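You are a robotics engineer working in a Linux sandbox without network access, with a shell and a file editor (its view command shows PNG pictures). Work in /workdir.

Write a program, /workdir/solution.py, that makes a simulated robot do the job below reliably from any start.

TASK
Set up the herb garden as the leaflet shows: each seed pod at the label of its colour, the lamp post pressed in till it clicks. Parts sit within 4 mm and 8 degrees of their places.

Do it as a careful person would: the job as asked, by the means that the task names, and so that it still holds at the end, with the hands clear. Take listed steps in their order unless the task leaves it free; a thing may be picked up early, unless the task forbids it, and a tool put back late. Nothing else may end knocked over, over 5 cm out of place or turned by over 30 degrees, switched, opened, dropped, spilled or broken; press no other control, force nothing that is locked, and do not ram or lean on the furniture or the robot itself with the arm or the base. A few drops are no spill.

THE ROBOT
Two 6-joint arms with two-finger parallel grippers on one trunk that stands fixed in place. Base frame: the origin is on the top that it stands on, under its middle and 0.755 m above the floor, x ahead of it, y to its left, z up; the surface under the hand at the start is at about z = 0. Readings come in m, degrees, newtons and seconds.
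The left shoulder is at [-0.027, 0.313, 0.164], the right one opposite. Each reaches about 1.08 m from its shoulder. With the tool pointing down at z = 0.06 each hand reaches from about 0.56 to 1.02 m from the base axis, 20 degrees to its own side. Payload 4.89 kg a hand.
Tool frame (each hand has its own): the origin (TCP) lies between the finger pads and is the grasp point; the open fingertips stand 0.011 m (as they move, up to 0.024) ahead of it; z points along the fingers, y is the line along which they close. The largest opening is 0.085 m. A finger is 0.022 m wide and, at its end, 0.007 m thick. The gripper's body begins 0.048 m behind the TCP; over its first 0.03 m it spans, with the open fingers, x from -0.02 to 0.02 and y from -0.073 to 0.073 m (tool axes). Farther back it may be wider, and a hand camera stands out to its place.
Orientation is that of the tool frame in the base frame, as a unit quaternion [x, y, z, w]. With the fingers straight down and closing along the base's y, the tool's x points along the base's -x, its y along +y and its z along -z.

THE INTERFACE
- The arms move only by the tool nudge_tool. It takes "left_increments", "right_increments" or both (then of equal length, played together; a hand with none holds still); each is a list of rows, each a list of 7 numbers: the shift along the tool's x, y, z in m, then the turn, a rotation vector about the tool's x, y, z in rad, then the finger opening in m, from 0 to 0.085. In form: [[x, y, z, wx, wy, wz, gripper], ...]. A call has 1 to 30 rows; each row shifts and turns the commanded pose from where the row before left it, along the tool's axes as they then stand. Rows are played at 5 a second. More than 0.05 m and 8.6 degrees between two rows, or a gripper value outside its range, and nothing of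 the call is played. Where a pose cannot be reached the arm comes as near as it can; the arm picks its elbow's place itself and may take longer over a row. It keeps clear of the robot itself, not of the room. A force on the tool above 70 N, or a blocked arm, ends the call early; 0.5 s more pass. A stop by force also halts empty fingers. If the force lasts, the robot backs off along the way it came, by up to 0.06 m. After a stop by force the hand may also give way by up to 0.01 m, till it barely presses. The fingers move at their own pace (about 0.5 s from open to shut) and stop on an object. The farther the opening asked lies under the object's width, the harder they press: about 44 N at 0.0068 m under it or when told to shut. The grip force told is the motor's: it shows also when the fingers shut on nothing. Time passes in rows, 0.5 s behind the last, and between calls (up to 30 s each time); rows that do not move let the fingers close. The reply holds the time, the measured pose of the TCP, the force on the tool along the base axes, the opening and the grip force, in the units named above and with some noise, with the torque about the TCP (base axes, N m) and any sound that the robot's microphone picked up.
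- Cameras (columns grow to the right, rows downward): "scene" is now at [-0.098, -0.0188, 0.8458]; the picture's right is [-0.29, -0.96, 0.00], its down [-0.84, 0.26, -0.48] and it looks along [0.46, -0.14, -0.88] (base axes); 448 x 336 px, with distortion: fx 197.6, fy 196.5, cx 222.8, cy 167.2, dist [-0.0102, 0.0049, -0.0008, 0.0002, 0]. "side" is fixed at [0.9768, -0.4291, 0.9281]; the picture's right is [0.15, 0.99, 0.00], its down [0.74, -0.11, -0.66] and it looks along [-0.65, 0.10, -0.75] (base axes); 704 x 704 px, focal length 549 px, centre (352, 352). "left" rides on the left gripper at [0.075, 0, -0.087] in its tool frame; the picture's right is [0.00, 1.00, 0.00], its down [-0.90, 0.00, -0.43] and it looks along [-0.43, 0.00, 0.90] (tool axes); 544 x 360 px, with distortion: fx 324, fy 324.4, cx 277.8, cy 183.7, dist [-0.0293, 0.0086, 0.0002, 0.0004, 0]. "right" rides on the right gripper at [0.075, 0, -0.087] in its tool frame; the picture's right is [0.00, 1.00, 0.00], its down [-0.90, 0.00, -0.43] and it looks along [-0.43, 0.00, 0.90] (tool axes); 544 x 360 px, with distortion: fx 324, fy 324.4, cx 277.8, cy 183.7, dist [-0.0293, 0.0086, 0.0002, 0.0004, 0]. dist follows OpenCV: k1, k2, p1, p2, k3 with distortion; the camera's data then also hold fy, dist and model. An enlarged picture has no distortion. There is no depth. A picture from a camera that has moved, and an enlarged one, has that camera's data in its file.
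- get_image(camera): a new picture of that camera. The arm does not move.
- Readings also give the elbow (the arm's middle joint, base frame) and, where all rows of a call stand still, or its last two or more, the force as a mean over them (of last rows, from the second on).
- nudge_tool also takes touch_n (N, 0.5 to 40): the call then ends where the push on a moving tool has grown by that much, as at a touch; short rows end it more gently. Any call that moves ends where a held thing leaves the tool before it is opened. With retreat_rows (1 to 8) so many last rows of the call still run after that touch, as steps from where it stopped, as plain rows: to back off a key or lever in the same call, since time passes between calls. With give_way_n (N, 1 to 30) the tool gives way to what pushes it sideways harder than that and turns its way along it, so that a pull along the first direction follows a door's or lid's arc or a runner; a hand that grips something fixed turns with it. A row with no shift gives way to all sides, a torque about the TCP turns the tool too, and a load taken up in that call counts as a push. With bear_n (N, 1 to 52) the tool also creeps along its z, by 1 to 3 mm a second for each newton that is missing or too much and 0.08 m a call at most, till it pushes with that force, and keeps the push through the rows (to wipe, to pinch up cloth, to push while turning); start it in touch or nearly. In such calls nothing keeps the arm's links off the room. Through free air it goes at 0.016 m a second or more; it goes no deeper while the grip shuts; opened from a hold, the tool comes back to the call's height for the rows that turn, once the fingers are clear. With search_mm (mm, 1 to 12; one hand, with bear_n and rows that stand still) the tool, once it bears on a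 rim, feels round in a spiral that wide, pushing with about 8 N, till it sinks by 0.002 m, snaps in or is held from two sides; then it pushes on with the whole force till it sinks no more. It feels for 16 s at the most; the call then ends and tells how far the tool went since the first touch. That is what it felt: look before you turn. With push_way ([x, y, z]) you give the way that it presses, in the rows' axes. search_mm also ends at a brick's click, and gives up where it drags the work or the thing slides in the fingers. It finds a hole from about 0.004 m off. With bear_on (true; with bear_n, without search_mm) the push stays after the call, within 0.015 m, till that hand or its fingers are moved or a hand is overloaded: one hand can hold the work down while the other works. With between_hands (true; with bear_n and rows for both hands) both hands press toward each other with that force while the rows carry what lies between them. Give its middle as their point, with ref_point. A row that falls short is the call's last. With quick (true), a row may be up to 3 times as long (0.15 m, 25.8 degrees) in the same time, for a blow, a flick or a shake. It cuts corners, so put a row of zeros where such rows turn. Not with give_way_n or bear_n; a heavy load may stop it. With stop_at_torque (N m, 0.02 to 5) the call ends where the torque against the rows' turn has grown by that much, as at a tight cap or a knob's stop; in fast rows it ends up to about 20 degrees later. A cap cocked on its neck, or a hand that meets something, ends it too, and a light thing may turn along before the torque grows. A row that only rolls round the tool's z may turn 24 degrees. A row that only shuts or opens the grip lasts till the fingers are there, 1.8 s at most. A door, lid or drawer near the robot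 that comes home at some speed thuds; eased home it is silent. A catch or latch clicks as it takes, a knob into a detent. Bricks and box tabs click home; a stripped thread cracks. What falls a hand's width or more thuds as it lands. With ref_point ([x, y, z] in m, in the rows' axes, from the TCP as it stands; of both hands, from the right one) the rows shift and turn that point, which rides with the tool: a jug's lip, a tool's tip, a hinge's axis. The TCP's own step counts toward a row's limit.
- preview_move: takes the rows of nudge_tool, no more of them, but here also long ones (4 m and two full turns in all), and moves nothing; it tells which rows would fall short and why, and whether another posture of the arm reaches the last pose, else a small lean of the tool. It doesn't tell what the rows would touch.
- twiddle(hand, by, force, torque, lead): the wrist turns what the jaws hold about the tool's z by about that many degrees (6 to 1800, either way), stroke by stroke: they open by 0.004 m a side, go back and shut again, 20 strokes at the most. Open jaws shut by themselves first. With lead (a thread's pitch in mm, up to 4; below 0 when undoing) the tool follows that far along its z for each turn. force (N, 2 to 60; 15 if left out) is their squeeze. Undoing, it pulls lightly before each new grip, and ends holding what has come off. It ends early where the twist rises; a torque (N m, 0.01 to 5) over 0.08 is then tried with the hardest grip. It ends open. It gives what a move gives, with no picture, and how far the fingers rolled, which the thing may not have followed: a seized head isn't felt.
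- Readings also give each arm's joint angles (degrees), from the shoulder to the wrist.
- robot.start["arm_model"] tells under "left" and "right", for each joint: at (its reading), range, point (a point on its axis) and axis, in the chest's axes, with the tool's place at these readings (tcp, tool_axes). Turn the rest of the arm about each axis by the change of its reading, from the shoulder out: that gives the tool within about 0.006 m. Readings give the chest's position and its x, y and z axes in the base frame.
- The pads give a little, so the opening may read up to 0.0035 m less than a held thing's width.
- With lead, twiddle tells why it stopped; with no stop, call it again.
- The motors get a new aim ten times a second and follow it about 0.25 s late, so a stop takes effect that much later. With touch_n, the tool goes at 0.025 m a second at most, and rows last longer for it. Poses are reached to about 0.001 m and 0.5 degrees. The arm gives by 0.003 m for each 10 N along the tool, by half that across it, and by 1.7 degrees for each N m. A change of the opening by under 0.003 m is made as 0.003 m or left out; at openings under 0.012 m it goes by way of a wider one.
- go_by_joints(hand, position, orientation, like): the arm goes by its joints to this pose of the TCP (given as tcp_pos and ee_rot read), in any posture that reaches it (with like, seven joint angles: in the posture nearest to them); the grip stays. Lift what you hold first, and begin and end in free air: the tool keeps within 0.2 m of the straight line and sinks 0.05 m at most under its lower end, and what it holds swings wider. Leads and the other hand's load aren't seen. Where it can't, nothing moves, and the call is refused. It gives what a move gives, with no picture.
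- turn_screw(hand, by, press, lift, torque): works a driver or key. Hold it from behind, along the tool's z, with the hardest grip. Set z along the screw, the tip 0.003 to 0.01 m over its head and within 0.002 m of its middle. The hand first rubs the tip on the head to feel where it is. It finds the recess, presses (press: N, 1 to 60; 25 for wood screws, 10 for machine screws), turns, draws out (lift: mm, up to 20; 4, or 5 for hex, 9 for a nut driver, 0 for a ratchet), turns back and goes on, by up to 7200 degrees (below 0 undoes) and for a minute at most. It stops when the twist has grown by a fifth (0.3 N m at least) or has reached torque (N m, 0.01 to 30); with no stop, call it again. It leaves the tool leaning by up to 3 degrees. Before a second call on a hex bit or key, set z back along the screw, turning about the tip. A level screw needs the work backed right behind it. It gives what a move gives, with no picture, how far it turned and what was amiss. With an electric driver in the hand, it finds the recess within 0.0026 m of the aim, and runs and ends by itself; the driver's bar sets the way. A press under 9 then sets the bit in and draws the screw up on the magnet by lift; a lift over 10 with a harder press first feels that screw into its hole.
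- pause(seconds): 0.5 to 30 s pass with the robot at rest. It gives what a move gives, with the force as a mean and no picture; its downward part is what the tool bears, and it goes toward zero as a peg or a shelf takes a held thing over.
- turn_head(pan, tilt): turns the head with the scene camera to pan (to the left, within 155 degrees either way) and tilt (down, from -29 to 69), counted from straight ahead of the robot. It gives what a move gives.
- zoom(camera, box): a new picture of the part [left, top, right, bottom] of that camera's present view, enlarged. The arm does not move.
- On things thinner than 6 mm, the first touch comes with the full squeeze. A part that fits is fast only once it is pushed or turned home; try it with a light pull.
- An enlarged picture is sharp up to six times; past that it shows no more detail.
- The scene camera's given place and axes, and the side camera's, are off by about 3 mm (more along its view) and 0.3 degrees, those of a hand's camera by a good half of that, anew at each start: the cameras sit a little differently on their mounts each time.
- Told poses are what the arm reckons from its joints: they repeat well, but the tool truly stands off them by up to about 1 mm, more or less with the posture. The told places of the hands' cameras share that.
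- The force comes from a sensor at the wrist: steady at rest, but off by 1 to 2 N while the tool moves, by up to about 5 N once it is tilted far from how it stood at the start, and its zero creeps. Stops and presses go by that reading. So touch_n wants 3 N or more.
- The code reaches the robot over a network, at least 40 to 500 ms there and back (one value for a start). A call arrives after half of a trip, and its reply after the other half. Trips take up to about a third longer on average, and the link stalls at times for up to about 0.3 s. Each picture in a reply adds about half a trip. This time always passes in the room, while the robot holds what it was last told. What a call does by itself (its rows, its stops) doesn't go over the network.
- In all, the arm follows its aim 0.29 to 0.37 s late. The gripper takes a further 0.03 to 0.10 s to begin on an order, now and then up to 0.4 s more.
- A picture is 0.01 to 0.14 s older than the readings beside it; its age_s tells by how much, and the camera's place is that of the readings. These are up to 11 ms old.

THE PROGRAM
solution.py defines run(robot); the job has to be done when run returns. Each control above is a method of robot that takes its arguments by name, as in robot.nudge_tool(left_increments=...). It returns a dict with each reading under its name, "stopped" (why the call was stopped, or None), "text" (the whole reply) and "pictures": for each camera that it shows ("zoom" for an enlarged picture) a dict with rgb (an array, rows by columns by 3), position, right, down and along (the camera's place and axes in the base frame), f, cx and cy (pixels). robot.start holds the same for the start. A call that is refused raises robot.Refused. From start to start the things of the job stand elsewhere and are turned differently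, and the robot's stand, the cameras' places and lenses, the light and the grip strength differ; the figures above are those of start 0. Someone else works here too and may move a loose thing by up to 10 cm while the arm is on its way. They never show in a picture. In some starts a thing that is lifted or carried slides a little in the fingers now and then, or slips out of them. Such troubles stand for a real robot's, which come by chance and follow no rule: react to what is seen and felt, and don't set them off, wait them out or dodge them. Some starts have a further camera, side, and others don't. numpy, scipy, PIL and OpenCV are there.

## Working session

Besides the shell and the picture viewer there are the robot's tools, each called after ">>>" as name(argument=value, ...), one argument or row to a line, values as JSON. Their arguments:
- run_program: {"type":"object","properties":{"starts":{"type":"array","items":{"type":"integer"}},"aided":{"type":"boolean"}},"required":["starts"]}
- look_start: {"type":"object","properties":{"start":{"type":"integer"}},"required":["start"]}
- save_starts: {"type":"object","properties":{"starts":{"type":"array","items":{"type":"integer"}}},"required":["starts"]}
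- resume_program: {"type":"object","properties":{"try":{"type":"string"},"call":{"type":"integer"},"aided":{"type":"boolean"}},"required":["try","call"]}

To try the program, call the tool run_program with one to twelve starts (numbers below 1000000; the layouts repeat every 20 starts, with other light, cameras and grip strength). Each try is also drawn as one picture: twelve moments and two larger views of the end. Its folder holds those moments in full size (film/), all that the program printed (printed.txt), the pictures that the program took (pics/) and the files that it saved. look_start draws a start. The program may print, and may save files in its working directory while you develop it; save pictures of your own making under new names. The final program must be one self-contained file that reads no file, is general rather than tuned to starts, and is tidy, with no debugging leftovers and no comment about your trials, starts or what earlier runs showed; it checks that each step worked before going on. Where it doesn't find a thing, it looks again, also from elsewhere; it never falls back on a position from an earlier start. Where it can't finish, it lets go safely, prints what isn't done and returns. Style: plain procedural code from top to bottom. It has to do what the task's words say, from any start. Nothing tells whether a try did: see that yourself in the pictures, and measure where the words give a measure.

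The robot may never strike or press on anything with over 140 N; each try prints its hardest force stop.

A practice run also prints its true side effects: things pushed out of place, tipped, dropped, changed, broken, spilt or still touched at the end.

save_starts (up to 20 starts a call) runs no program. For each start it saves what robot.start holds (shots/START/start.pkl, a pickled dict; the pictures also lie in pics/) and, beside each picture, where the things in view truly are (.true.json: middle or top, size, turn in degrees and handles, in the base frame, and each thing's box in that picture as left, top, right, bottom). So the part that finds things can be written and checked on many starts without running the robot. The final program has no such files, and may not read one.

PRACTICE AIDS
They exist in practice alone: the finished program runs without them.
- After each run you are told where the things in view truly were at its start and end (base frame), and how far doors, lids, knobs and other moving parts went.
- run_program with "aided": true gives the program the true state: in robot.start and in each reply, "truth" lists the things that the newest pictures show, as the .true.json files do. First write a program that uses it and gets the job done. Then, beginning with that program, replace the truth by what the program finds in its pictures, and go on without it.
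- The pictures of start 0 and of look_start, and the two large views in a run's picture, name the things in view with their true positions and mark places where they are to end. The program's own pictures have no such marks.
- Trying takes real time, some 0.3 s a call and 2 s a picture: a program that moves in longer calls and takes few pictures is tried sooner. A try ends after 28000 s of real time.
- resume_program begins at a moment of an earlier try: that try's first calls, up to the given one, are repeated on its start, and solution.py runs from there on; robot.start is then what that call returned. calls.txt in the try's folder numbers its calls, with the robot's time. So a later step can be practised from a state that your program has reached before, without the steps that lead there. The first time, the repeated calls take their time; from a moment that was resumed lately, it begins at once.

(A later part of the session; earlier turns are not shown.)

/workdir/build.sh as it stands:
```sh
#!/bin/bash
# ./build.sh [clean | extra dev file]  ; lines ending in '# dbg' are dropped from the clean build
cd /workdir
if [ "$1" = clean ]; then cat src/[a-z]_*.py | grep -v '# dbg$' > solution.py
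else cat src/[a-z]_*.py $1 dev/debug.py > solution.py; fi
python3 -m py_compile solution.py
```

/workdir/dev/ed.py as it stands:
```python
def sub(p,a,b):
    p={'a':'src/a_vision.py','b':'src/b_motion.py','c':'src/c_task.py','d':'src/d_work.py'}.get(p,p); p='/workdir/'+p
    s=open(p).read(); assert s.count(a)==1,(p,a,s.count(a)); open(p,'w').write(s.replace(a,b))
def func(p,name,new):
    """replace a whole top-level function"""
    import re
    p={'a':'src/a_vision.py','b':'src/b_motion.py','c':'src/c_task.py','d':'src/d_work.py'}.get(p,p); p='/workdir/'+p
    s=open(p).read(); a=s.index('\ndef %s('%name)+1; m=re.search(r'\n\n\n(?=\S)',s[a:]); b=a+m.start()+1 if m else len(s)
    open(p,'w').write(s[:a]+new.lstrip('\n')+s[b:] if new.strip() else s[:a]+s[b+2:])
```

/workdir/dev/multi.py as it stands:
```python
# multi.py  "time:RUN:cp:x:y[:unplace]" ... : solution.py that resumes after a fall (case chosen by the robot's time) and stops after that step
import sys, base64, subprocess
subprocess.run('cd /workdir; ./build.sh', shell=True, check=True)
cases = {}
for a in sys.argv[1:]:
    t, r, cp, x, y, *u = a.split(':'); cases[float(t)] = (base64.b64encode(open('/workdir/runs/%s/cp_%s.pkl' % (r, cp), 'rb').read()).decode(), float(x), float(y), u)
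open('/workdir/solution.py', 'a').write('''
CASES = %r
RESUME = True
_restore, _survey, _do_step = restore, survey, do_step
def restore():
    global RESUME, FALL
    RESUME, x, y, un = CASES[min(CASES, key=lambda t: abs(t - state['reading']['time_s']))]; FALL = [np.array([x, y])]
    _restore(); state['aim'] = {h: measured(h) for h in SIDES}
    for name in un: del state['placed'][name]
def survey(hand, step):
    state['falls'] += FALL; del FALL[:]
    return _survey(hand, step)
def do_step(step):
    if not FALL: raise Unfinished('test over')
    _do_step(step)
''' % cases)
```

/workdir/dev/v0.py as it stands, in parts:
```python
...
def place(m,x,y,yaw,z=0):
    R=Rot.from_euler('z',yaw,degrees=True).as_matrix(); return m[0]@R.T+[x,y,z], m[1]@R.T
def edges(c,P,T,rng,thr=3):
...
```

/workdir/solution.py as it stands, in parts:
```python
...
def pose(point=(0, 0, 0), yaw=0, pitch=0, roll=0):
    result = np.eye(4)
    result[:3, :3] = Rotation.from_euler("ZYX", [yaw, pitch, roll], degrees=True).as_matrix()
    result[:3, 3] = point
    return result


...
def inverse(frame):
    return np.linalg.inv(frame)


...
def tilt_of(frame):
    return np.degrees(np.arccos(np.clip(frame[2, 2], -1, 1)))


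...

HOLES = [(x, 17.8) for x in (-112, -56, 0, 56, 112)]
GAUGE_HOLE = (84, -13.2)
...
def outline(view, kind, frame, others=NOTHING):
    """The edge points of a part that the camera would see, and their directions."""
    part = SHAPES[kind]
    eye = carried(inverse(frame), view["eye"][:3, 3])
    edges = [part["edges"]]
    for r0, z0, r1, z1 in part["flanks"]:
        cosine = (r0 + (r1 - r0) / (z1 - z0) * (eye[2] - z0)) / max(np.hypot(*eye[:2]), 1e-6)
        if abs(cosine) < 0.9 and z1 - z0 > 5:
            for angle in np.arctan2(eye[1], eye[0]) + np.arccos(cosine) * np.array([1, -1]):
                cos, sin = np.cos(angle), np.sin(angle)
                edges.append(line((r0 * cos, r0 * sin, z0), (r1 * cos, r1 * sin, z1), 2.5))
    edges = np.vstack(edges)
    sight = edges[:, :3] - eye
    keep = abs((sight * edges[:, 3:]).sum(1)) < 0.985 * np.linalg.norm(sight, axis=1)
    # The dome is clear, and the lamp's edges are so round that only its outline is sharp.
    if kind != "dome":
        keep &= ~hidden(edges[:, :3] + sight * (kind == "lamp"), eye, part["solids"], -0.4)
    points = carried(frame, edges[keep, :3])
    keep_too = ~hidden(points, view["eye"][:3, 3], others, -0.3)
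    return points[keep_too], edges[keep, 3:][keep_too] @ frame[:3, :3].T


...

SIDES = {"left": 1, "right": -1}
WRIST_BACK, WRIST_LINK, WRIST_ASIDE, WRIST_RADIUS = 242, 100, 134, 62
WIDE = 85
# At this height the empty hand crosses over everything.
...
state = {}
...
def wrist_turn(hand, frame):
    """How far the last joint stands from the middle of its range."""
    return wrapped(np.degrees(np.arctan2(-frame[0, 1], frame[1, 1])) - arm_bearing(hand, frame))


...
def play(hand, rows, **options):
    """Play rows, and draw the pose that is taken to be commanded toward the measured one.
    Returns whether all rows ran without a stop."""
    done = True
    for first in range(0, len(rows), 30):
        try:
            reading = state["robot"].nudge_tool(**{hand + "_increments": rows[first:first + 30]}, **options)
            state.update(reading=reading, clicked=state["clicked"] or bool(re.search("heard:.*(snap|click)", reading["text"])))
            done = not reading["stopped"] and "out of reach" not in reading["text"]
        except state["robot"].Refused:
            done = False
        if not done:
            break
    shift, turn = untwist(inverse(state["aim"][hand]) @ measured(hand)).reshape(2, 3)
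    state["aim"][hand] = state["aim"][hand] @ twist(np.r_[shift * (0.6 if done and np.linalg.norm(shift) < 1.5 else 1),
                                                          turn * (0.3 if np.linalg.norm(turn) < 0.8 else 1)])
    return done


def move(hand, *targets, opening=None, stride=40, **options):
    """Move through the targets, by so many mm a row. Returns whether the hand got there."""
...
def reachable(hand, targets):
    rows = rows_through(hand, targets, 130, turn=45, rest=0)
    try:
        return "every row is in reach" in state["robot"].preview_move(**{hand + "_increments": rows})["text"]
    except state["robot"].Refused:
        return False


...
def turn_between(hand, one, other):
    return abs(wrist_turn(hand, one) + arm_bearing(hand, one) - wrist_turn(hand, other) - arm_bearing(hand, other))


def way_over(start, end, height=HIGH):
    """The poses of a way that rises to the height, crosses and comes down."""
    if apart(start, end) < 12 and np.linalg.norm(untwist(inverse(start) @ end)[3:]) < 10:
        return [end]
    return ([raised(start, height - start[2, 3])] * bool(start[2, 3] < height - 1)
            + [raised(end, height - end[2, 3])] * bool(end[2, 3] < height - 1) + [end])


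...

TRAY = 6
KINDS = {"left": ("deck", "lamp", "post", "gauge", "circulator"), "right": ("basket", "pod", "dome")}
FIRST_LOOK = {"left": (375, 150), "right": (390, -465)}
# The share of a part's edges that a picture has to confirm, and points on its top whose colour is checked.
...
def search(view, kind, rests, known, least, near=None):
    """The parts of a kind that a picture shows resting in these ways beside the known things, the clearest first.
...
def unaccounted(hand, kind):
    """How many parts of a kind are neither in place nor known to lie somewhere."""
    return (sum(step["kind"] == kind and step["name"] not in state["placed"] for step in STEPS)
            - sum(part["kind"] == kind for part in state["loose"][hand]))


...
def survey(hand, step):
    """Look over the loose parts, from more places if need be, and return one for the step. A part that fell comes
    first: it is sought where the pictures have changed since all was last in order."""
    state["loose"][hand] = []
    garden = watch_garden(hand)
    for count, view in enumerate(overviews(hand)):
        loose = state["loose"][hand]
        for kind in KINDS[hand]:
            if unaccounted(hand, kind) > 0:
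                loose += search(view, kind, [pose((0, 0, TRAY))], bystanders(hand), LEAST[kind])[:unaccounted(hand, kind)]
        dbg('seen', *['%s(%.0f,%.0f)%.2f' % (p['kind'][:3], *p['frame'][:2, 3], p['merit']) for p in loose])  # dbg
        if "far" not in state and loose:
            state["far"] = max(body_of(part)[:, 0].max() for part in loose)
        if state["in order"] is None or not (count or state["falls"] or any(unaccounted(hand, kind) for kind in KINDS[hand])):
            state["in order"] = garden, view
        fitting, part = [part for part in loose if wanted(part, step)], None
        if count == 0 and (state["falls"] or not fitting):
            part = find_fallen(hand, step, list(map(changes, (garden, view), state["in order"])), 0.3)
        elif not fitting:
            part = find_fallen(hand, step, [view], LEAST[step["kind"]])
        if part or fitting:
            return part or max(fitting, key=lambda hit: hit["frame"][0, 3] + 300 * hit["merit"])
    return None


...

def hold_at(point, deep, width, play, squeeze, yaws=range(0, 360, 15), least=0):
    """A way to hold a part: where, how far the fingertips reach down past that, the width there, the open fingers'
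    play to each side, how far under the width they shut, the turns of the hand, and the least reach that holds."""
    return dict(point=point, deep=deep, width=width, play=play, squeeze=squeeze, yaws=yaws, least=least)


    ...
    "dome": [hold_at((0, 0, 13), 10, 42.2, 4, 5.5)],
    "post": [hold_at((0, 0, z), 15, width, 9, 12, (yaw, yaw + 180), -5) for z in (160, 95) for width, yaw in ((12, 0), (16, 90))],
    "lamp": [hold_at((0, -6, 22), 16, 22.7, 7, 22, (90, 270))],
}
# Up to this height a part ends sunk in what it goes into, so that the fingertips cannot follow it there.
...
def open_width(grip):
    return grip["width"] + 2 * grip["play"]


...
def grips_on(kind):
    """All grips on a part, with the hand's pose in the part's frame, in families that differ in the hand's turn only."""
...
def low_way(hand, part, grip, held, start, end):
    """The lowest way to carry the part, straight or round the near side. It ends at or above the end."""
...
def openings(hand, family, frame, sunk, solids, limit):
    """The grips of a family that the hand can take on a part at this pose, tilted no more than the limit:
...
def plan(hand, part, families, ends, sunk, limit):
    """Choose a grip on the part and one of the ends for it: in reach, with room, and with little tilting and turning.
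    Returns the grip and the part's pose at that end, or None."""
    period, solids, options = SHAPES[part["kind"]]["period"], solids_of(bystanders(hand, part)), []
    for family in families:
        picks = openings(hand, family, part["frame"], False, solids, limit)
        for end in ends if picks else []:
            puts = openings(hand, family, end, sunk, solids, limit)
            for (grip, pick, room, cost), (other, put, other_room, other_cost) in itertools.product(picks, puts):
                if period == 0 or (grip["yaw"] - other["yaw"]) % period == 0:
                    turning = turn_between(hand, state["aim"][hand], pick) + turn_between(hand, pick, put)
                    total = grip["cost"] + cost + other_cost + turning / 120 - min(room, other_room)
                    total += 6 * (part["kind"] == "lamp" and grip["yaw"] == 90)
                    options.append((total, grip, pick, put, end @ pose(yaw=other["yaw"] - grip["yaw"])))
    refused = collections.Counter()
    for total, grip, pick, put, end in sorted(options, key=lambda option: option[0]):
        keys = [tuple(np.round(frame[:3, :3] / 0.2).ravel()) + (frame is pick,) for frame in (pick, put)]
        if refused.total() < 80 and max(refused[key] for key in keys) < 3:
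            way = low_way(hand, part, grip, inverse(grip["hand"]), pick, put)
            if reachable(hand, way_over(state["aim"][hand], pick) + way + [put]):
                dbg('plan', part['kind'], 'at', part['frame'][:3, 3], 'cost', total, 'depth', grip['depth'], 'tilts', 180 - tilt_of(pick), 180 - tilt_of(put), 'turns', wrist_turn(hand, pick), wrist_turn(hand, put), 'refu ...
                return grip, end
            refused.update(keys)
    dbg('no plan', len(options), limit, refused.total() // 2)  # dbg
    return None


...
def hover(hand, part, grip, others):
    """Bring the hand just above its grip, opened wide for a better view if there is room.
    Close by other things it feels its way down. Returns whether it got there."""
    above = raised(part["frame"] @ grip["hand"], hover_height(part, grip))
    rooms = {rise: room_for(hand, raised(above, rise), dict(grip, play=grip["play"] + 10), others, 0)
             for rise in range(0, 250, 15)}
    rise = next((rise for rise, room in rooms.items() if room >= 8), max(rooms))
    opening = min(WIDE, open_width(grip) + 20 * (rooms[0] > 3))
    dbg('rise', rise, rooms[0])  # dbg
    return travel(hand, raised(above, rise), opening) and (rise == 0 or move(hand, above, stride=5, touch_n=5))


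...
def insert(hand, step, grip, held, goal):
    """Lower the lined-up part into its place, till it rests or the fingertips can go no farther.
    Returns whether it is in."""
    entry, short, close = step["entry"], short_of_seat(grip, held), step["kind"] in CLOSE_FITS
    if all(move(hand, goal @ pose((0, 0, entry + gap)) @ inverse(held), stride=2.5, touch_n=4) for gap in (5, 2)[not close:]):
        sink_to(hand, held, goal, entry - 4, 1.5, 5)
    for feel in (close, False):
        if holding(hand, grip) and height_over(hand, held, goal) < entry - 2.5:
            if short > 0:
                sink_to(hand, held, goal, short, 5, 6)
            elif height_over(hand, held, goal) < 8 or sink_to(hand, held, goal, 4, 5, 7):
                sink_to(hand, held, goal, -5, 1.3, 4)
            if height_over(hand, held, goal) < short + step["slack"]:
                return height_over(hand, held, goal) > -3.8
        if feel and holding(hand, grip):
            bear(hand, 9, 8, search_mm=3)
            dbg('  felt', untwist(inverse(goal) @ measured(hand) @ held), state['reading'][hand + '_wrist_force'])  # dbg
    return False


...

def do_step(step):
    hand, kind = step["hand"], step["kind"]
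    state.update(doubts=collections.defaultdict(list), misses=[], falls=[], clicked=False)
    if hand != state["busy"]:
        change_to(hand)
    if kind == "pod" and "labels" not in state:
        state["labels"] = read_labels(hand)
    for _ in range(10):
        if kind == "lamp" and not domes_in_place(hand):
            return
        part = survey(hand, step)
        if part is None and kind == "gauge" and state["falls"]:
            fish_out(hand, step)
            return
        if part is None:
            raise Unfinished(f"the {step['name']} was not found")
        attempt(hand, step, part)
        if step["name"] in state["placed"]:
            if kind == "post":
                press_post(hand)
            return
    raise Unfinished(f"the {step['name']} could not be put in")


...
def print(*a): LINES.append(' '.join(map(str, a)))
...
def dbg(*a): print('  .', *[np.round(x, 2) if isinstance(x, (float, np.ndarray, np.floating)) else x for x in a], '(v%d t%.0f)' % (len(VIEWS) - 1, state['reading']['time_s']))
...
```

```bash
cd /workdir; cat dev/debug.py; cat dev/topviews.py
```

```text
# ---- debug hooks (dev only)
import pickle, time
np.set_printoptions(precision=2, suppress=True, linewidth=200)
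LOG = []; VIEWS = []; LINES = []; _print = print
def print(*a): LINES.append(' '.join(map(str, a)))
_make_view, _fit, _play, _run = make_view, fit, play, run
def make_view(shot, mount, fingers):
    v = _make_view(shot, mount, fingers); v['id'] = len(VIEWS)
    VIEWS.append(dict(mount=mount, fingers=fingers, told=v['told'], f=shot['f'], cx=shot['cx'], reading={k: x for k, x in state['reading'].items() if k not in ('pictures', 'text', 'arm_model')}))
    return v
def fit(view, kind, frame, spread, reach=2.0, others=NOTHING, pivot=None, least=0.35):
    r = _fit(view, kind, frame, spread, reach, others, pivot, least)
    LOG.append(dict(view=view[-1]['id'], views=[v['id'] for v in view], kind=kind, guess=frame, result=r[0], q=r[1], others=others, spread=spread, reach=reach, pivot=pivot))
    return r
def play(hand, rows, **options):
    ok = _play(hand, rows, **options); r = state['reading']
    extra = [l for l in r['text'].split('\n') if not l.startswith(('stops so far', 'left_', 'right_', 'chest', 'head pan', 'time_s', 'left joints', 'right joints', 'truth'))]
    if extra: print('    [%s t=%.0f]' % (hand, r['time_s']), np.array(r[hand + '_tcp_pos']) * 1000, r[hand + '_wrist_force'], ' | '.join(extra).replace("; the commanded pose now lies on the row's line, as far along as the tool got", '').replace('the force on the tool changed by as much as was asked', 'TOUCH')[:330])
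    return ok
def dbg(*a): print('  .', *[np.round(x, 2) if isinstance(x, (float, np.ndarray, np.floating)) else x for x in a], '(v%d t%.0f)' % (len(VIEWS) - 1, state['reading']['time_s']))
RESUME = None
def checkpoint(name, **more):
    d = {k: v for k, v in state.items() if k not in ('robot', 'reading')}; d['more'] = more
    d['lens'] = {h: dict(rgb=np.zeros(state['lens'][h]['rgb'].shape[:2] + (0,)), f=state['lens'][h]['f'], cx=state['lens'][h]['cx'], cy=state['lens'][h]['cy']) for h in SIDES}
    d['loose'] = {h: [dict(p, overview=None, views=[]) for p in state['loose'][h]] for h in SIDES}
    if state['in order']: d['in order'] = [dict(eye=v['eye'], f=v['f'], centre=v['centre'], smooth=cv2.imencode('.jpg', np.uint8(v['smooth']), [cv2.IMWRITE_JPEG_QUALITY, 97])[1]) for v in state['in order']]
    pickle.dump(d, open('cp_%s.pkl' % name.replace(' ', ''), 'wb')); print('  CP', name, 't=%.1f' % state['reading']['time_s'])
def restore():
    if RESUME:
        import base64; state.update({'in order': None}); state.update(pickle.loads(base64.b64decode(RESUME)))
        for v in state['in order'] or []: v['smooth'] = np.float32(cv2.imdecode(v['smooth'], 1))
def run(robot):
    try: _run(robot)
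    finally:
        pickle.dump((VIEWS, LOG), open('log.pkl', 'wb'))
        open('log.txt', 'w').write('\n'.join(LINES) + '\n'); _print(LINES[-1][:90], '| cpu', round(time.process_time()), 'views', len(VIEWS))
if 'sabotage' not in globals():
    def sabotage(hand, part, grip, way): return False
# topviews.py RUNPREFIX [back] : montage of the top view of the garden taken just before the lamp step
import sys, glob, re, cv2, numpy as np
tiles = []
for d in sorted(glob.glob('/workdir/runs/%s_*' % sys.argv[1])):
    log = open(d + '/log.txt').read()
    v = int(re.search(r'\nlamp\n.*\(v(\d+) ', log).group(1))
    f = sorted(glob.glob(d + '/pics/*zoom*.png'))[v]
    im = cv2.imread(f); im = cv2.resize(im, (620, int(620 * im.shape[0] / im.shape[1])), interpolation=cv2.INTER_AREA)
    cv2.putText(im, d.split('_')[-1], (4, 16), 0, .55, (0, 255, 255), 2); tiles.append(im)
h = max(t.shape[0] for t in tiles); tiles = [cv2.copyMakeBorder(t, 0, h - t.shape[0], 0, 0, 0) for t in tiles]
tiles += [tiles[0] * 0] * (-len(tiles) % 3)
cv2.imwrite('/workdir/tmp/m.png', np.vstack([np.hstack(tiles[i:i + 3]) for i in range(0, len(tiles), 3)]))
```

```bash
cd /workdir; grep -n "plan dome" runs/032_start88/log.txt | cut -c1-170; echo; awk '/plan dome/{c++} c==3' runs/032_start88/log.txt | cut -c1-230 | head -60
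```

```text
9:  . plan dome at [ 365.57 -252.22   40.46] cost -2.63 depth 7 tilts 47.6 40.03 turns 116.75 91.9 refused 0 (v3 t1299)
22:  . plan dome at [ 317.77 -498.08   47.16] cost -1.85 depth 7 tilts 52.08 39.96 turns 92.07 131.68 refused 0 (v9 t1354)
34:  . plan dome at [ 502.69 -479.1    22.04] cost 2.58 depth 3.82 tilts 51.17 40.06 turns 86.64 -24.59 refused 0 (v15 t1407)
96:  . plan dome at [ 504.67 -478.7    21.72] cost 3.3 depth 2 tilts 56.2 39.87 turns 88.62 139.76 refused 0 (v31 t1536)
158:  . plan dome at [ 505.47 -478.66   28.39] cost 2.9 depth 3.82 tilts 51.26 40.01 turns 91.0 -67.21 refused 0 (v47 t1663)
170:  . plan dome at [ 464.74 -366.61   28.26] cost 2.3 depth 4.5 tilts 70.5 20.02 turns -49.57 -116.1 refused 0 (v52 t1701)

  . plan dome at [ 502.69 -479.1    22.04] cost 2.58 depth 3.82 tilts 51.17 40.06 turns 86.64 -24.59 refused 0 (v15 t1407)
  . rise 0 8 (v15 t1407)
  . hover dome [ 503.5  -479.48   22.68] moved [-0.63 -0.81 -0.38  0.31 -0.06  0.01] 0.58 (v16 t1414)
  . grip 40.9 18.6 [-0.03 -0.56  0.44  0.03  0.14 -0.11] [0.1, -1.3, 1.2] (v16 t1421)
  . way [ 68. 118. 143.] (v16 t1421)
  . in hand [-0.12 -0.15 -0.01  0.02  0.12 -0.07] 0.26 SLID [ 0.68  0.47  2.95 -0.2  -3.26  0.06] 0.4 (v17 t1433)
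  . sight basket 1 [ 0.23  0.09  0.01 -0.01 -0.01 -0.01] 0.78 (v17 t1433)
  . in hand [ 0.1  -0.05 -0.1   0.01 -0.21 -0.02] 0.65 (v18 t1436)
  . sight basket 1 [ 0.1  -0.11  0.03 -0.01 -0.01 -0.01] 0.8 (v18 t1436)
  .   at 19 [ 0.22 -0.57 18.82 -0.18  0.02  0.09] [-0.8, 0.7, -0.4] (v18 t1440)
    [right t=1442] [207.7 -77.9 123.4] [-1.0, 0.7, -0.3] stopped in row 4 (right hand): TOUCH
  .   at 4 [ 0.67 -0.18  9.39 -0.01 -0.3   0.07] [-1.0, 0.7, -0.3] (v18 t1442)
    [right t=1443] [207.6 -77.9 123.2] [-1.1, 0.8, 0.3] stopped in row 3 (right hand): TOUCH
  .   at 4 [ 0.71 -0.16  9.24 -0.07 -0.54  0.08] [-1.1, 0.8, 0.3] (v18 t1443)
  . way [115.] (v18 t1443)
  . in hand [ 0.22  0.21 -0.01  0.   -0.05 -0.03] 0.59 (v19 t1445)
  . sight basket 1 [ 0.13  1.17  0.02 -0.   -0.   -0.  ] 0.69 (v19 t1445)
  . in hand [ 0.27 -0.28 -0.04  0.02 -0.1  -0.04] 0.61 (v20 t1447)
  . sight basket 1 [-0.2  -0.43  0.01 -0.01 -0.01 -0.02] 0.81 (v20 t1447)
  .   at 19 [-0.42  0.2  18.45 -0.08 -0.06  0.19] [-0.9, 0.6, -0.4] (v20 t1452)
    [right t=1453] [208.1 -76.9 123.4] [-1.4, 0.8, -0.6] stopped in row 4 (right hand): TOUCH
  .   at 4 [ 0.68 -0.22  9.13 -0.04 -0.45  0.12] [-1.4, 0.8, -0.6] (v20 t1453)
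    [right t=1455] [207.9 -77.1 123. ] [-1.3, 0.6, -0.1] stopped in row 3 (right hand): TOUCH
  .   at 4 [ 0.62 -0.21  8.81  0.07 -0.85  0.19] [-1.3, 0.6, -0.1] (v20 t1455)
  . way [115.] (v20 t1455)
  . in hand [-0.26  0.19 -0.08 -0.03 -0.03  0.08] 0.51 (v21 t1457)
  . sight basket 1 [ 0.13  1.24  0.02 -0.   -0.   -0.01] 0.73 (v21 t1457)
  . in hand [-0.    0.14 -0.2   0.01 -0.16 -0.04] 0.56 (v22 t1459)
  . sight basket 1 [-0.05 -0.17  0.04 -0.   -0.01  0.  ] 0.75 (v22 t1459)
  .   at 19 [-0.08  0.79 19.4   0.11 -0.29  0.11] [-0.5, 0.8, -0.6] (v22 t1463)
    [right t=1465] [207.8 -75.2 123.1] [-1.0, 0.5, -0.4] stopped in row 5 (right hand): TOUCH
  .   at 4 [ 0.51  1.12  9.13  0.17 -0.46  0.17] [-1.0, 0.5, -0.4] (v22 t1465)
    [right t=1467] [207.7 -75.1 122.8] [-0.8, 0.1, 0.2] stopped in row 3 (right hand): TOUCH
  .   at 4 [ 0.75  1.31  8.94  0.29 -0.98  0.12] [-0.8, 0.1, 0.2] (v22 t1467)
  . way [115.] (v22 t1467)
  . in hand [ 0.12 -0.12 -0.   -0.01 -0.08  0.03] 0.56 (v23 t1469)
  . sight basket 1 [-0.   -0.02  0.01 -0.   -0.    0.  ] 0.75 (v23 t1469)
  . in hand [ 0.19 -0.13 -0.13  0.01 -0.23 -0.03] 0.59 (v24 t1470)
  . sight basket 1 [-0.2  -0.29  0.02 -0.01 -0.01 -0.01] 0.79 (v24 t1470)
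  .   at 19 [ 0.16 -0.33 18.92 -0.14 -0.15  0.12] [-0.7, 0.4, -0.6] (v24 t1475)
    [right t=1477] [208.3 -76.  123.4] [-1.0, 0.4, -0.3] stopped in row 4 (right hand): TOUCH
  .   at 4 [ 0.48 -0.16  9.27 -0.1  -0.42  0.17] [-1.0, 0.4, -0.3] (v24 t1477)
    [right t=1478] [208.4 -75.9 123.1] [-0.5, 0.6, -0.6] stopped in row 3 (right hand): TOUCH
  .   at 4 [ 0.83 -0.12  9.05 -0.06 -0.81  0.1 ] [-0.5, 0.6, -0.6] (v24 t1478)
  . way [115.] (v24 t1478)
  . in hand [-0.15  0.21 -0.03 -0.05  0.05  0.14] 0.55 (v25 t1480)
  . sight basket 1 [ 0.12  0.41  0.01 -0.   -0.   -0.01] 0.7 (v25 t1480)
  . in hand [ 0.35  0.   -0.06 -0.01 -0.15  0.03] 0.53 (v26 t1482)
  . sight basket 1 [-0.09 -0.33  0.   -0.01 -0.   -0.01] 0.79 (v26 t1482)
  .   at 19 [ 0.05  0.66 19.36  0.19 -0.18 -0.02] [-0.1, 0.4, -0.6] (v26 t1487)
    [right t=1488] [208.6 -75.3 123.1] [-0.5, 0.5, -0.3] stopped in row 5 (right hand): TOUCH
  .   at 4 [ 0.93  0.59  8.96  0.27 -0.69  0.04] [-0.5, 0.5, -0.3] (v26 t1488)
    [right t=1490] [208.6 -75.2 122.8] [-0.7, 0.6, 0.1] stopped in row 2 (right hand): TOUCH
  .   at 4 [ 0.98  0.68  8.66  0.27 -0.69  0.04] [-0.7, 0.6, 0.1] (v26 t1490)
  . way [127.] (v26 t1490)
  . in hand [ 0.23 -0.31  0.08  0.01  0.14 -0.01] 0.51 (v27 t1501)
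    [right t=1510] [ 503.7 -450.1   34. ] [0.2, -1.9, 1.5] stopped in row 10 (right hand): TOUCH
  . sight deck [-0.11  0.08 -0.01  0.   -0.01 -0.03] 0.95 (v28 t1520)
  . seen dom(247,-550)0.99 dom(312,-552)0.90 dom(376,-550)0.73 dom(440,-550)0.63 dom(505,-464)0.51 (v29 t1523)
  . fallen (505,-466,24)89/0.84 (501,-458,25)93/0.34 (502,-497,24)88/0.30 (v29 t1523)
```

```bash
cd /workdir; for f in runs/02[147]_*/log.txt; do grep -h "plan dome" $f | awk -v F=$f '{for(i=1;i<=NF;i++) if($i=="tilts" && ($(i+2)>25 || $(i+1)>31)) print F, $(i+1), $(i+2)}'; done; grep -c "slipped" runs/02[47]_*/log.txt | grep -v ":0"
```

```text
runs/021_start10/log.txt 49.83 40.0
runs/021_start10/log.txt 69.49 20.03
runs/024_start42/log.txt:1
runs/024_start47/log.txt:2
runs/024_start48/log.txt:1
runs/024_start51/log.txt:1
runs/027_start101/log.txt:2
runs/027_start107/log.txt:2
runs/027_start110/log.txt:1
```

```bash
cd /workdir; cp -r src src_v11; cd dev; python3 - <<'E'
from ed import *
sub('d', '    for _ in range(10):\n        if kind == "lamp"', '    for _ in range(14):\n        if kind == "lamp"')
sub('d', '''            puts = openings(hand, family, end, sunk, solids, limit)
            for (grip, pick, room, cost), (other, put, other_room, other_cost) in itertools.product(picks, puts):
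                if period == 0 or (grip["yaw"] - other["yaw"]) % period == 0:
                    turning = turn_between(hand, state["aim"][hand], pick) + turn_between(hand, pick, put)
                    total = grip["cost"] + cost + other_cost + turning / 120 - min(room, other_room)
                    total += 6 * (part["kind"] == "lamp" and grip["yaw"] == 90)
                    options.append((total, grip, pick, put, end @ pose(yaw=other["yaw"] - grip["yaw"])))
    refused = collections.Counter()
    for total, grip, pick, put, end in sorted(options, key=lambda option: option[0]):
        keys = [tuple(np.round(frame[:3, :3] / 0.2).ravel()) + (frame is pick,) for frame in (pick, put)]
        if refused.total() < 80 and max(refused[key] for key in keys) < 3:
            way = low_way(hand, part, grip, inverse(grip["hand"]), pick, put)
            if reachable(hand, way_over(state["aim"][hand], pick) + way + [put]):
                dbg('plan', part['kind'], 'at', part['frame'][:3, 3], 'cost', total, 'depth', grip['depth'], 'tilts', 180 - tilt_of(pick), 180 - tilt_of(put), 'turns', wrist_turn(hand, pick), wrist_turn(hand, put), 'refused', refused.total() // 2)  # dbg
''', '''            lays = openings(hand, family, end, sunk, solids, limit)
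            for (grip, pick, room, cost), (other, lay, other_room, other_cost) in itertools.product(picks, lays):
                if period == 0 or (grip["yaw"] - other["yaw"]) % period == 0:
                    turning = turn_between(hand, state["aim"][hand], pick) + turn_between(hand, pick, lay)
                    total = grip["cost"] + cost + other_cost + turning / 120 - min(room, other_room)
                    # Held this way round, the lamp hides the post from the camera.
                    total += 6 * (part["kind"] == "lamp" and grip["yaw"] == 90)
                    options.append((total, grip, pick, lay, end @ pose(yaw=other["yaw"] - grip["yaw"])))
    refused = collections.Counter()
    for _, grip, pick, lay, end in sorted(options, key=lambda option: option[0]):
        # After three refusals, a turn of the hand is not asked about again.
        keys = [tuple(np.round(frame[:3, :3] / 0.2).ravel()) + (frame is pick,) for frame in (pick, lay)]
        if refused.total() < 80 and max(refused[key] for key in keys) < 3:
            way = low_way(hand, part, grip, inverse(grip["hand"]), pick, lay)
            if reachable(hand, way_over(state["aim"][hand], pick) + way + [lay]):
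                dbg('plan', part['kind'], 'at', part['frame'][:3, 3], 'cost', _, 'depth', grip['depth'], 'tilts', 180 - tilt_of(pick), 180 - tilt_of(lay), 'turns', wrist_turn(hand, pick), wrist_turn(hand, lay), 'refused', refused.total() // 2)  # dbg
''')
sub('c', '''TRAY = 6
KINDS = {"left": ("deck", "lamp", "post", "gauge", "circulator"), "right": ("basket", "pod", "dome")}
FIRST_LOOK''', '''# The height of the trays' floors, the parts that each hand sees to, and where it begins to look for them.
TRAY = 6
KINDS = {"left": ("deck", "lamp", "post", "gauge", "circulator"), "right": ("basket", "pod", "dome")}
FIRST_LOOK''')
sub('a', '''HOLES = [(x, 17.8)''', '''# Places in the tank's frame: the holes in the deck, the post's socket, and the pen that takes the circulator.
HOLES = [(x, 17.8)''')
sub('b', '''SIDES = {"left": 1, "right": -1}
WRIST_BACK''', '''SIDES = {"left": 1, "right": -1}
# The wrist's housings: how far the first lies behind the TCP, the steps to the next two, and their radius.
WRIST_BACK''')
sub('d', '''def do_step(step):
    hand, kind''', '''def do_step(step):
    """Find, take and put in the step's part, again and again till it is seen to sit in its place."""
    hand, kind''')
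E
cd ..; ./build.sh clean; grep -n -i "dbg\|checkpoint\|sabotage\|RESUME\|truth\|open(" solution.py; awk 'length>125' solution.py | wc -l
python3 - <<'E'
import ast, builtins, symtable
src=open('/workdir/solution.py').read(); t=ast.parse(src)
top={n.name for n in t.body if isinstance(n,(ast.FunctionDef,ast.ClassDef))}
for n in t.body:
    if isinstance(n,ast.Assign):
        for x in ast.walk(n.targets[0]):
            if isinstance(x,ast.Name): top.add(x.id)
    if isinstance(n,(ast.Import,ast.ImportFrom)): top|={a.asname or a.name for a in n.names}
used={n.id for n in ast.walk(t) if isinstance(n,ast.Name) and isinstance(n.ctx,ast.Load)}
print('unused top', top-used)
def walk(s):
    for y in s.get_symbols():
        if y.is_global() and y.is_referenced() and y.get_name() not in top and not hasattr(builtins,y.get_name()): print('undefined',s.get_name(),y.get_name())
    for c in s.get_children(): walk(c)
walk(symtable.symtable(src,'s','exec'))
for f in t.body:
    if isinstance(f,ast.FunctionDef):
        st={n.id for n in ast.walk(f) if isinstance(n,ast.Name) and isinstance(n.ctx,ast.Store)}|{a.arg for a in f.args.args}
        ld={n.id for n in ast.walk(f) if isinstance(n,ast.Name) and isinstance(n.ctx,ast.Load)}
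        if st-ld-{'_'}: print('unused local',f.name,st-ld)
        if st&top: print('shadows',f.name,st&top)
E
```

```text
4
unused top {'run'}
undefined top x
undefined top z
undefined top y
undefined top hole
undefined top side
undefined top width
undefined top yaw
shadows outline {'sight'}
shadows hold_at {'play'}
```

```bash
cd /workdir/dev; python3 - <<'E'
from ed import *
sub('a', '''    sight = edges[:, :3] - eye
    keep = abs((sight * edges[:, 3:]).sum(1)) < 0.985 * np.linalg.norm(sight, axis=1)''', '''    rays = edges[:, :3] - eye
    keep = abs((rays * edges[:, 3:]).sum(1)) < 0.985 * np.linalg.norm(rays, axis=1)''')
sub('a', 'edges[:, :3] + sight * (kind == "lamp")', 'edges[:, :3] + rays * (kind == "lamp")')
sub('d', 'def hold_at(point, deep, width, play, squeeze,', 'def hold_at(point, deep, width, gap, squeeze,')
sub('d', '    play to each side, how far', '    gap to each side, how far')
sub('d', 'width=width, play=play, squeeze', 'width=width, gap=gap, squeeze')
sub('d', 'return grip["width"] + 2 * grip["play"]', 'return grip["width"] + 2 * grip["gap"]')
sub('d', 'dict(grip, play=grip["play"] + 10)', 'dict(grip, gap=grip["gap"] + 10)')
E
cd ..; ./build.sh clean; grep -n '"play"\|play=' solution.py dev/sab*.py dev/multi.py dev/debug.py; grep -n -i "dbg\|checkpoint\|sabotage\|RESUME\|truth\|open(" solution.py; awk 'length>125{print FILENAME": "FNR": "length}' solution.py; diff <(cat src_v11/[a-z]_*.py | grep -v '# dbg$') solution.py; python3 -c "
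import solution as s
for k in s.HOLDS: print(k, sum(map(len, s.grips_on(k))))"
```

```text
solution.py: 572: 127
solution.py: 1095: 126
solution.py: 1123: 130
solution.py: 1468: 126
129a130
> # Places in the tank's frame: the holes in the deck, the post's socket, and the pen that takes the circulator.
301,302c302,303
<     sight = edges[:, :3] - eye
<     keep = abs((sight * edges[:, 3:]).sum(1)) < 0.985 * np.linalg.norm(sight, axis=1)
---
>     rays = edges[:, :3] - eye
>     keep = abs((rays * edges[:, 3:]).sum(1)) < 0.985 * np.linalg.norm(rays, axis=1)
305c306
<         keep &= ~hidden(edges[:, :3] + sight * (kind == "lamp"), eye, part["solids"], -0.4)
---
>         keep &= ~hidden(edges[:, :3] + rays * (kind == "lamp"), eye, part["solids"], -0.4)
468a470
> # The wrist's housings: how far the first lies behind the TCP, the steps to the next two, and their radius.
675a678
> # The height of the trays' floors, the parts that each hand sees to, and where it begins to look for them.
1106c1109
< def hold_at(point, deep, width, play, squeeze, yaws=range(0, 360, 15), least=0):
---
> def hold_at(point, deep, width, gap, squeeze, yaws=range(0, 360, 15), least=0):
1108,1109c1111,1112
<     play to each side, how far under the width they shut, the turns of the hand, and the least reach that holds."""
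<     return dict(point=point, deep=deep, width=width, play=play, squeeze=squeeze, yaws=yaws, least=least)
---
>     gap to each side, how far under the width they shut, the turns of the hand, and the least reach that holds."""
>     return dict(point=point, deep=deep, width=width, gap=gap, squeeze=squeeze, yaws=yaws, least=least)
1128c1131
<     return grip["width"] + 2 * grip["play"]
---
>     return grip["width"] + 2 * grip["gap"]
1269,1270c1272,1273
<             puts = openings(hand, family, end, sunk, solids, limit)
<             for (grip, pick, room, cost), (other, put, other_room, other_cost) in itertools.product(picks, puts):
---
>             lays = openings(hand, family, end, sunk, solids, limit)
>             for (grip, pick, room, cost), (other, lay, other_room, other_cost) in itertools.product(picks, lays):
1272c1275
<                     turning = turn_between(hand, state["aim"][hand], pick) + turn_between(hand, pick, put)
---
>                     turning = turn_between(hand, state["aim"][hand], pick) + turn_between(hand, pick, lay)
1273a1277
>                     # Held this way round, the lamp hides the post from the camera.
1275c1279
<                     options.append((total, grip, pick, put, end @ pose(yaw=other["yaw"] - grip["yaw"])))
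---
>                     options.append((total, grip, pick, lay, end @ pose(yaw=other["yaw"] - grip["yaw"])))
1277,1278c1281,1283
<     for total, grip, pick, put, end in sorted(options, key=lambda option: option[0]):
<         keys = [tuple(np.round(frame[:3, :3] / 0.2).ravel()) + (frame is pick,) for frame in (pick, put)]
---
>     for _, grip, pick, lay, end in sorted(options, key=lambda option: option[0]):
>         # After three refusals, a turn of the hand is not asked about again.
>         keys = [tuple(np.round(frame[:3, :3] / 0.2).ravel()) + (frame is pick,) for frame in (pick, lay)]
1280,1281c1285,1286
<             way = low_way(hand, part, grip, inverse(grip["hand"]), pick, put)
<             if reachable(hand, way_over(state["aim"][hand], pick) + way + [put]):
---
>             way = low_way(hand, part, grip, inverse(grip["hand"]), pick, lay)
>             if reachable(hand, way_over(state["aim"][hand], pick) + way + [lay]):
1300c1305
<     rooms = {rise: room_for(hand, raised(above, rise), dict(grip, play=grip["play"] + 10), others, 0)
---
>     rooms = {rise: room_for(hand, raised(above, rise), dict(grip, gap=grip["gap"] + 10), others, 0)
1640a1646
>     """Find, take and put in the step's part, again and again till it is seen to sit in its place."""
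1647c1653
<     for _ in range(10):
---
>     for _ in range(14):
circulator 700
deck 44
gauge 3816
basket 3672
pod 3624
dome 3048
post 1566
lamp 270
```

```bash
cd /workdir/dev; python3 - <<'E'
from ed import *
sub('b', '''            state.update(reading=reading, clicked=state["clicked"] or bool(re.search("heard:.*(snap|click)", reading["text"])))
''', '''            state["reading"] = reading
            state["clicked"] |= bool(re.search("heard:.*(snap|click)", reading["text"]))
''')
sub('c', '''        if state["in order"] is None or not (count or state["falls"] or any(unaccounted(hand, kind) for kind in KINDS[hand])):
''', '''        missing = any(unaccounted(hand, kind) for kind in KINDS[hand])
        if state["in order"] is None or not (count or state["falls"] or missing):
''')
sub('d', '''    "post": [hold_at((0, 0, z), 15, width, 9, 12, (yaw, yaw + 180), -5) for z in (160, 95) for width, yaw in ((12, 0), (16, 90))],
''', '''    "post": [hold_at((0, 0, z), 15, width, 9, 12, (yaw, yaw + 180), -5)
             for z in (160, 95) for width, yaw in ((12, 0), (16, 90))],
''')
sub('d', '''    if all(move(hand, goal @ pose((0, 0, entry + gap)) @ inverse(held), stride=2.5, touch_n=4) for gap in (5, 2)[not close:]):
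''', '''    stops = [goal @ pose((0, 0, entry + gap)) @ inverse(held) for gap in ((5, 2) if close else (2,))]
    if all(move(hand, stop, stride=2.5, touch_n=4) for stop in stops):
''')
E
cd ..; ./build.sh clean; awk 'length>125{print FILENAME": "FNR": "length}' solution.py; grep -n 'clicked' solution.py; cp solution.py solution_v12_clean.py; rm -rf src_v12; cp -r src src_v12; md5sum solution.py
```

```text
487:                 spots={hand: [] for hand in SIDES}, calibrated=[], busy=None, clicked=False,
573:            state["clicked"] |= bool(re.search("heard:.*(snap|click)", reading["text"]))
1612:        if not state["clicked"] and in_reach(hand, target) and travel(hand, raised(target, 12), 0, top[2] + 30):
1615:                if not state["clicked"]:
1618:    if not state["clicked"]:
1652:    state.update(doubts=collections.defaultdict(list), misses=[], falls=[], clicked=False)
ebba7167ce525e7688fcd2a8604f7e63  solution.py
```

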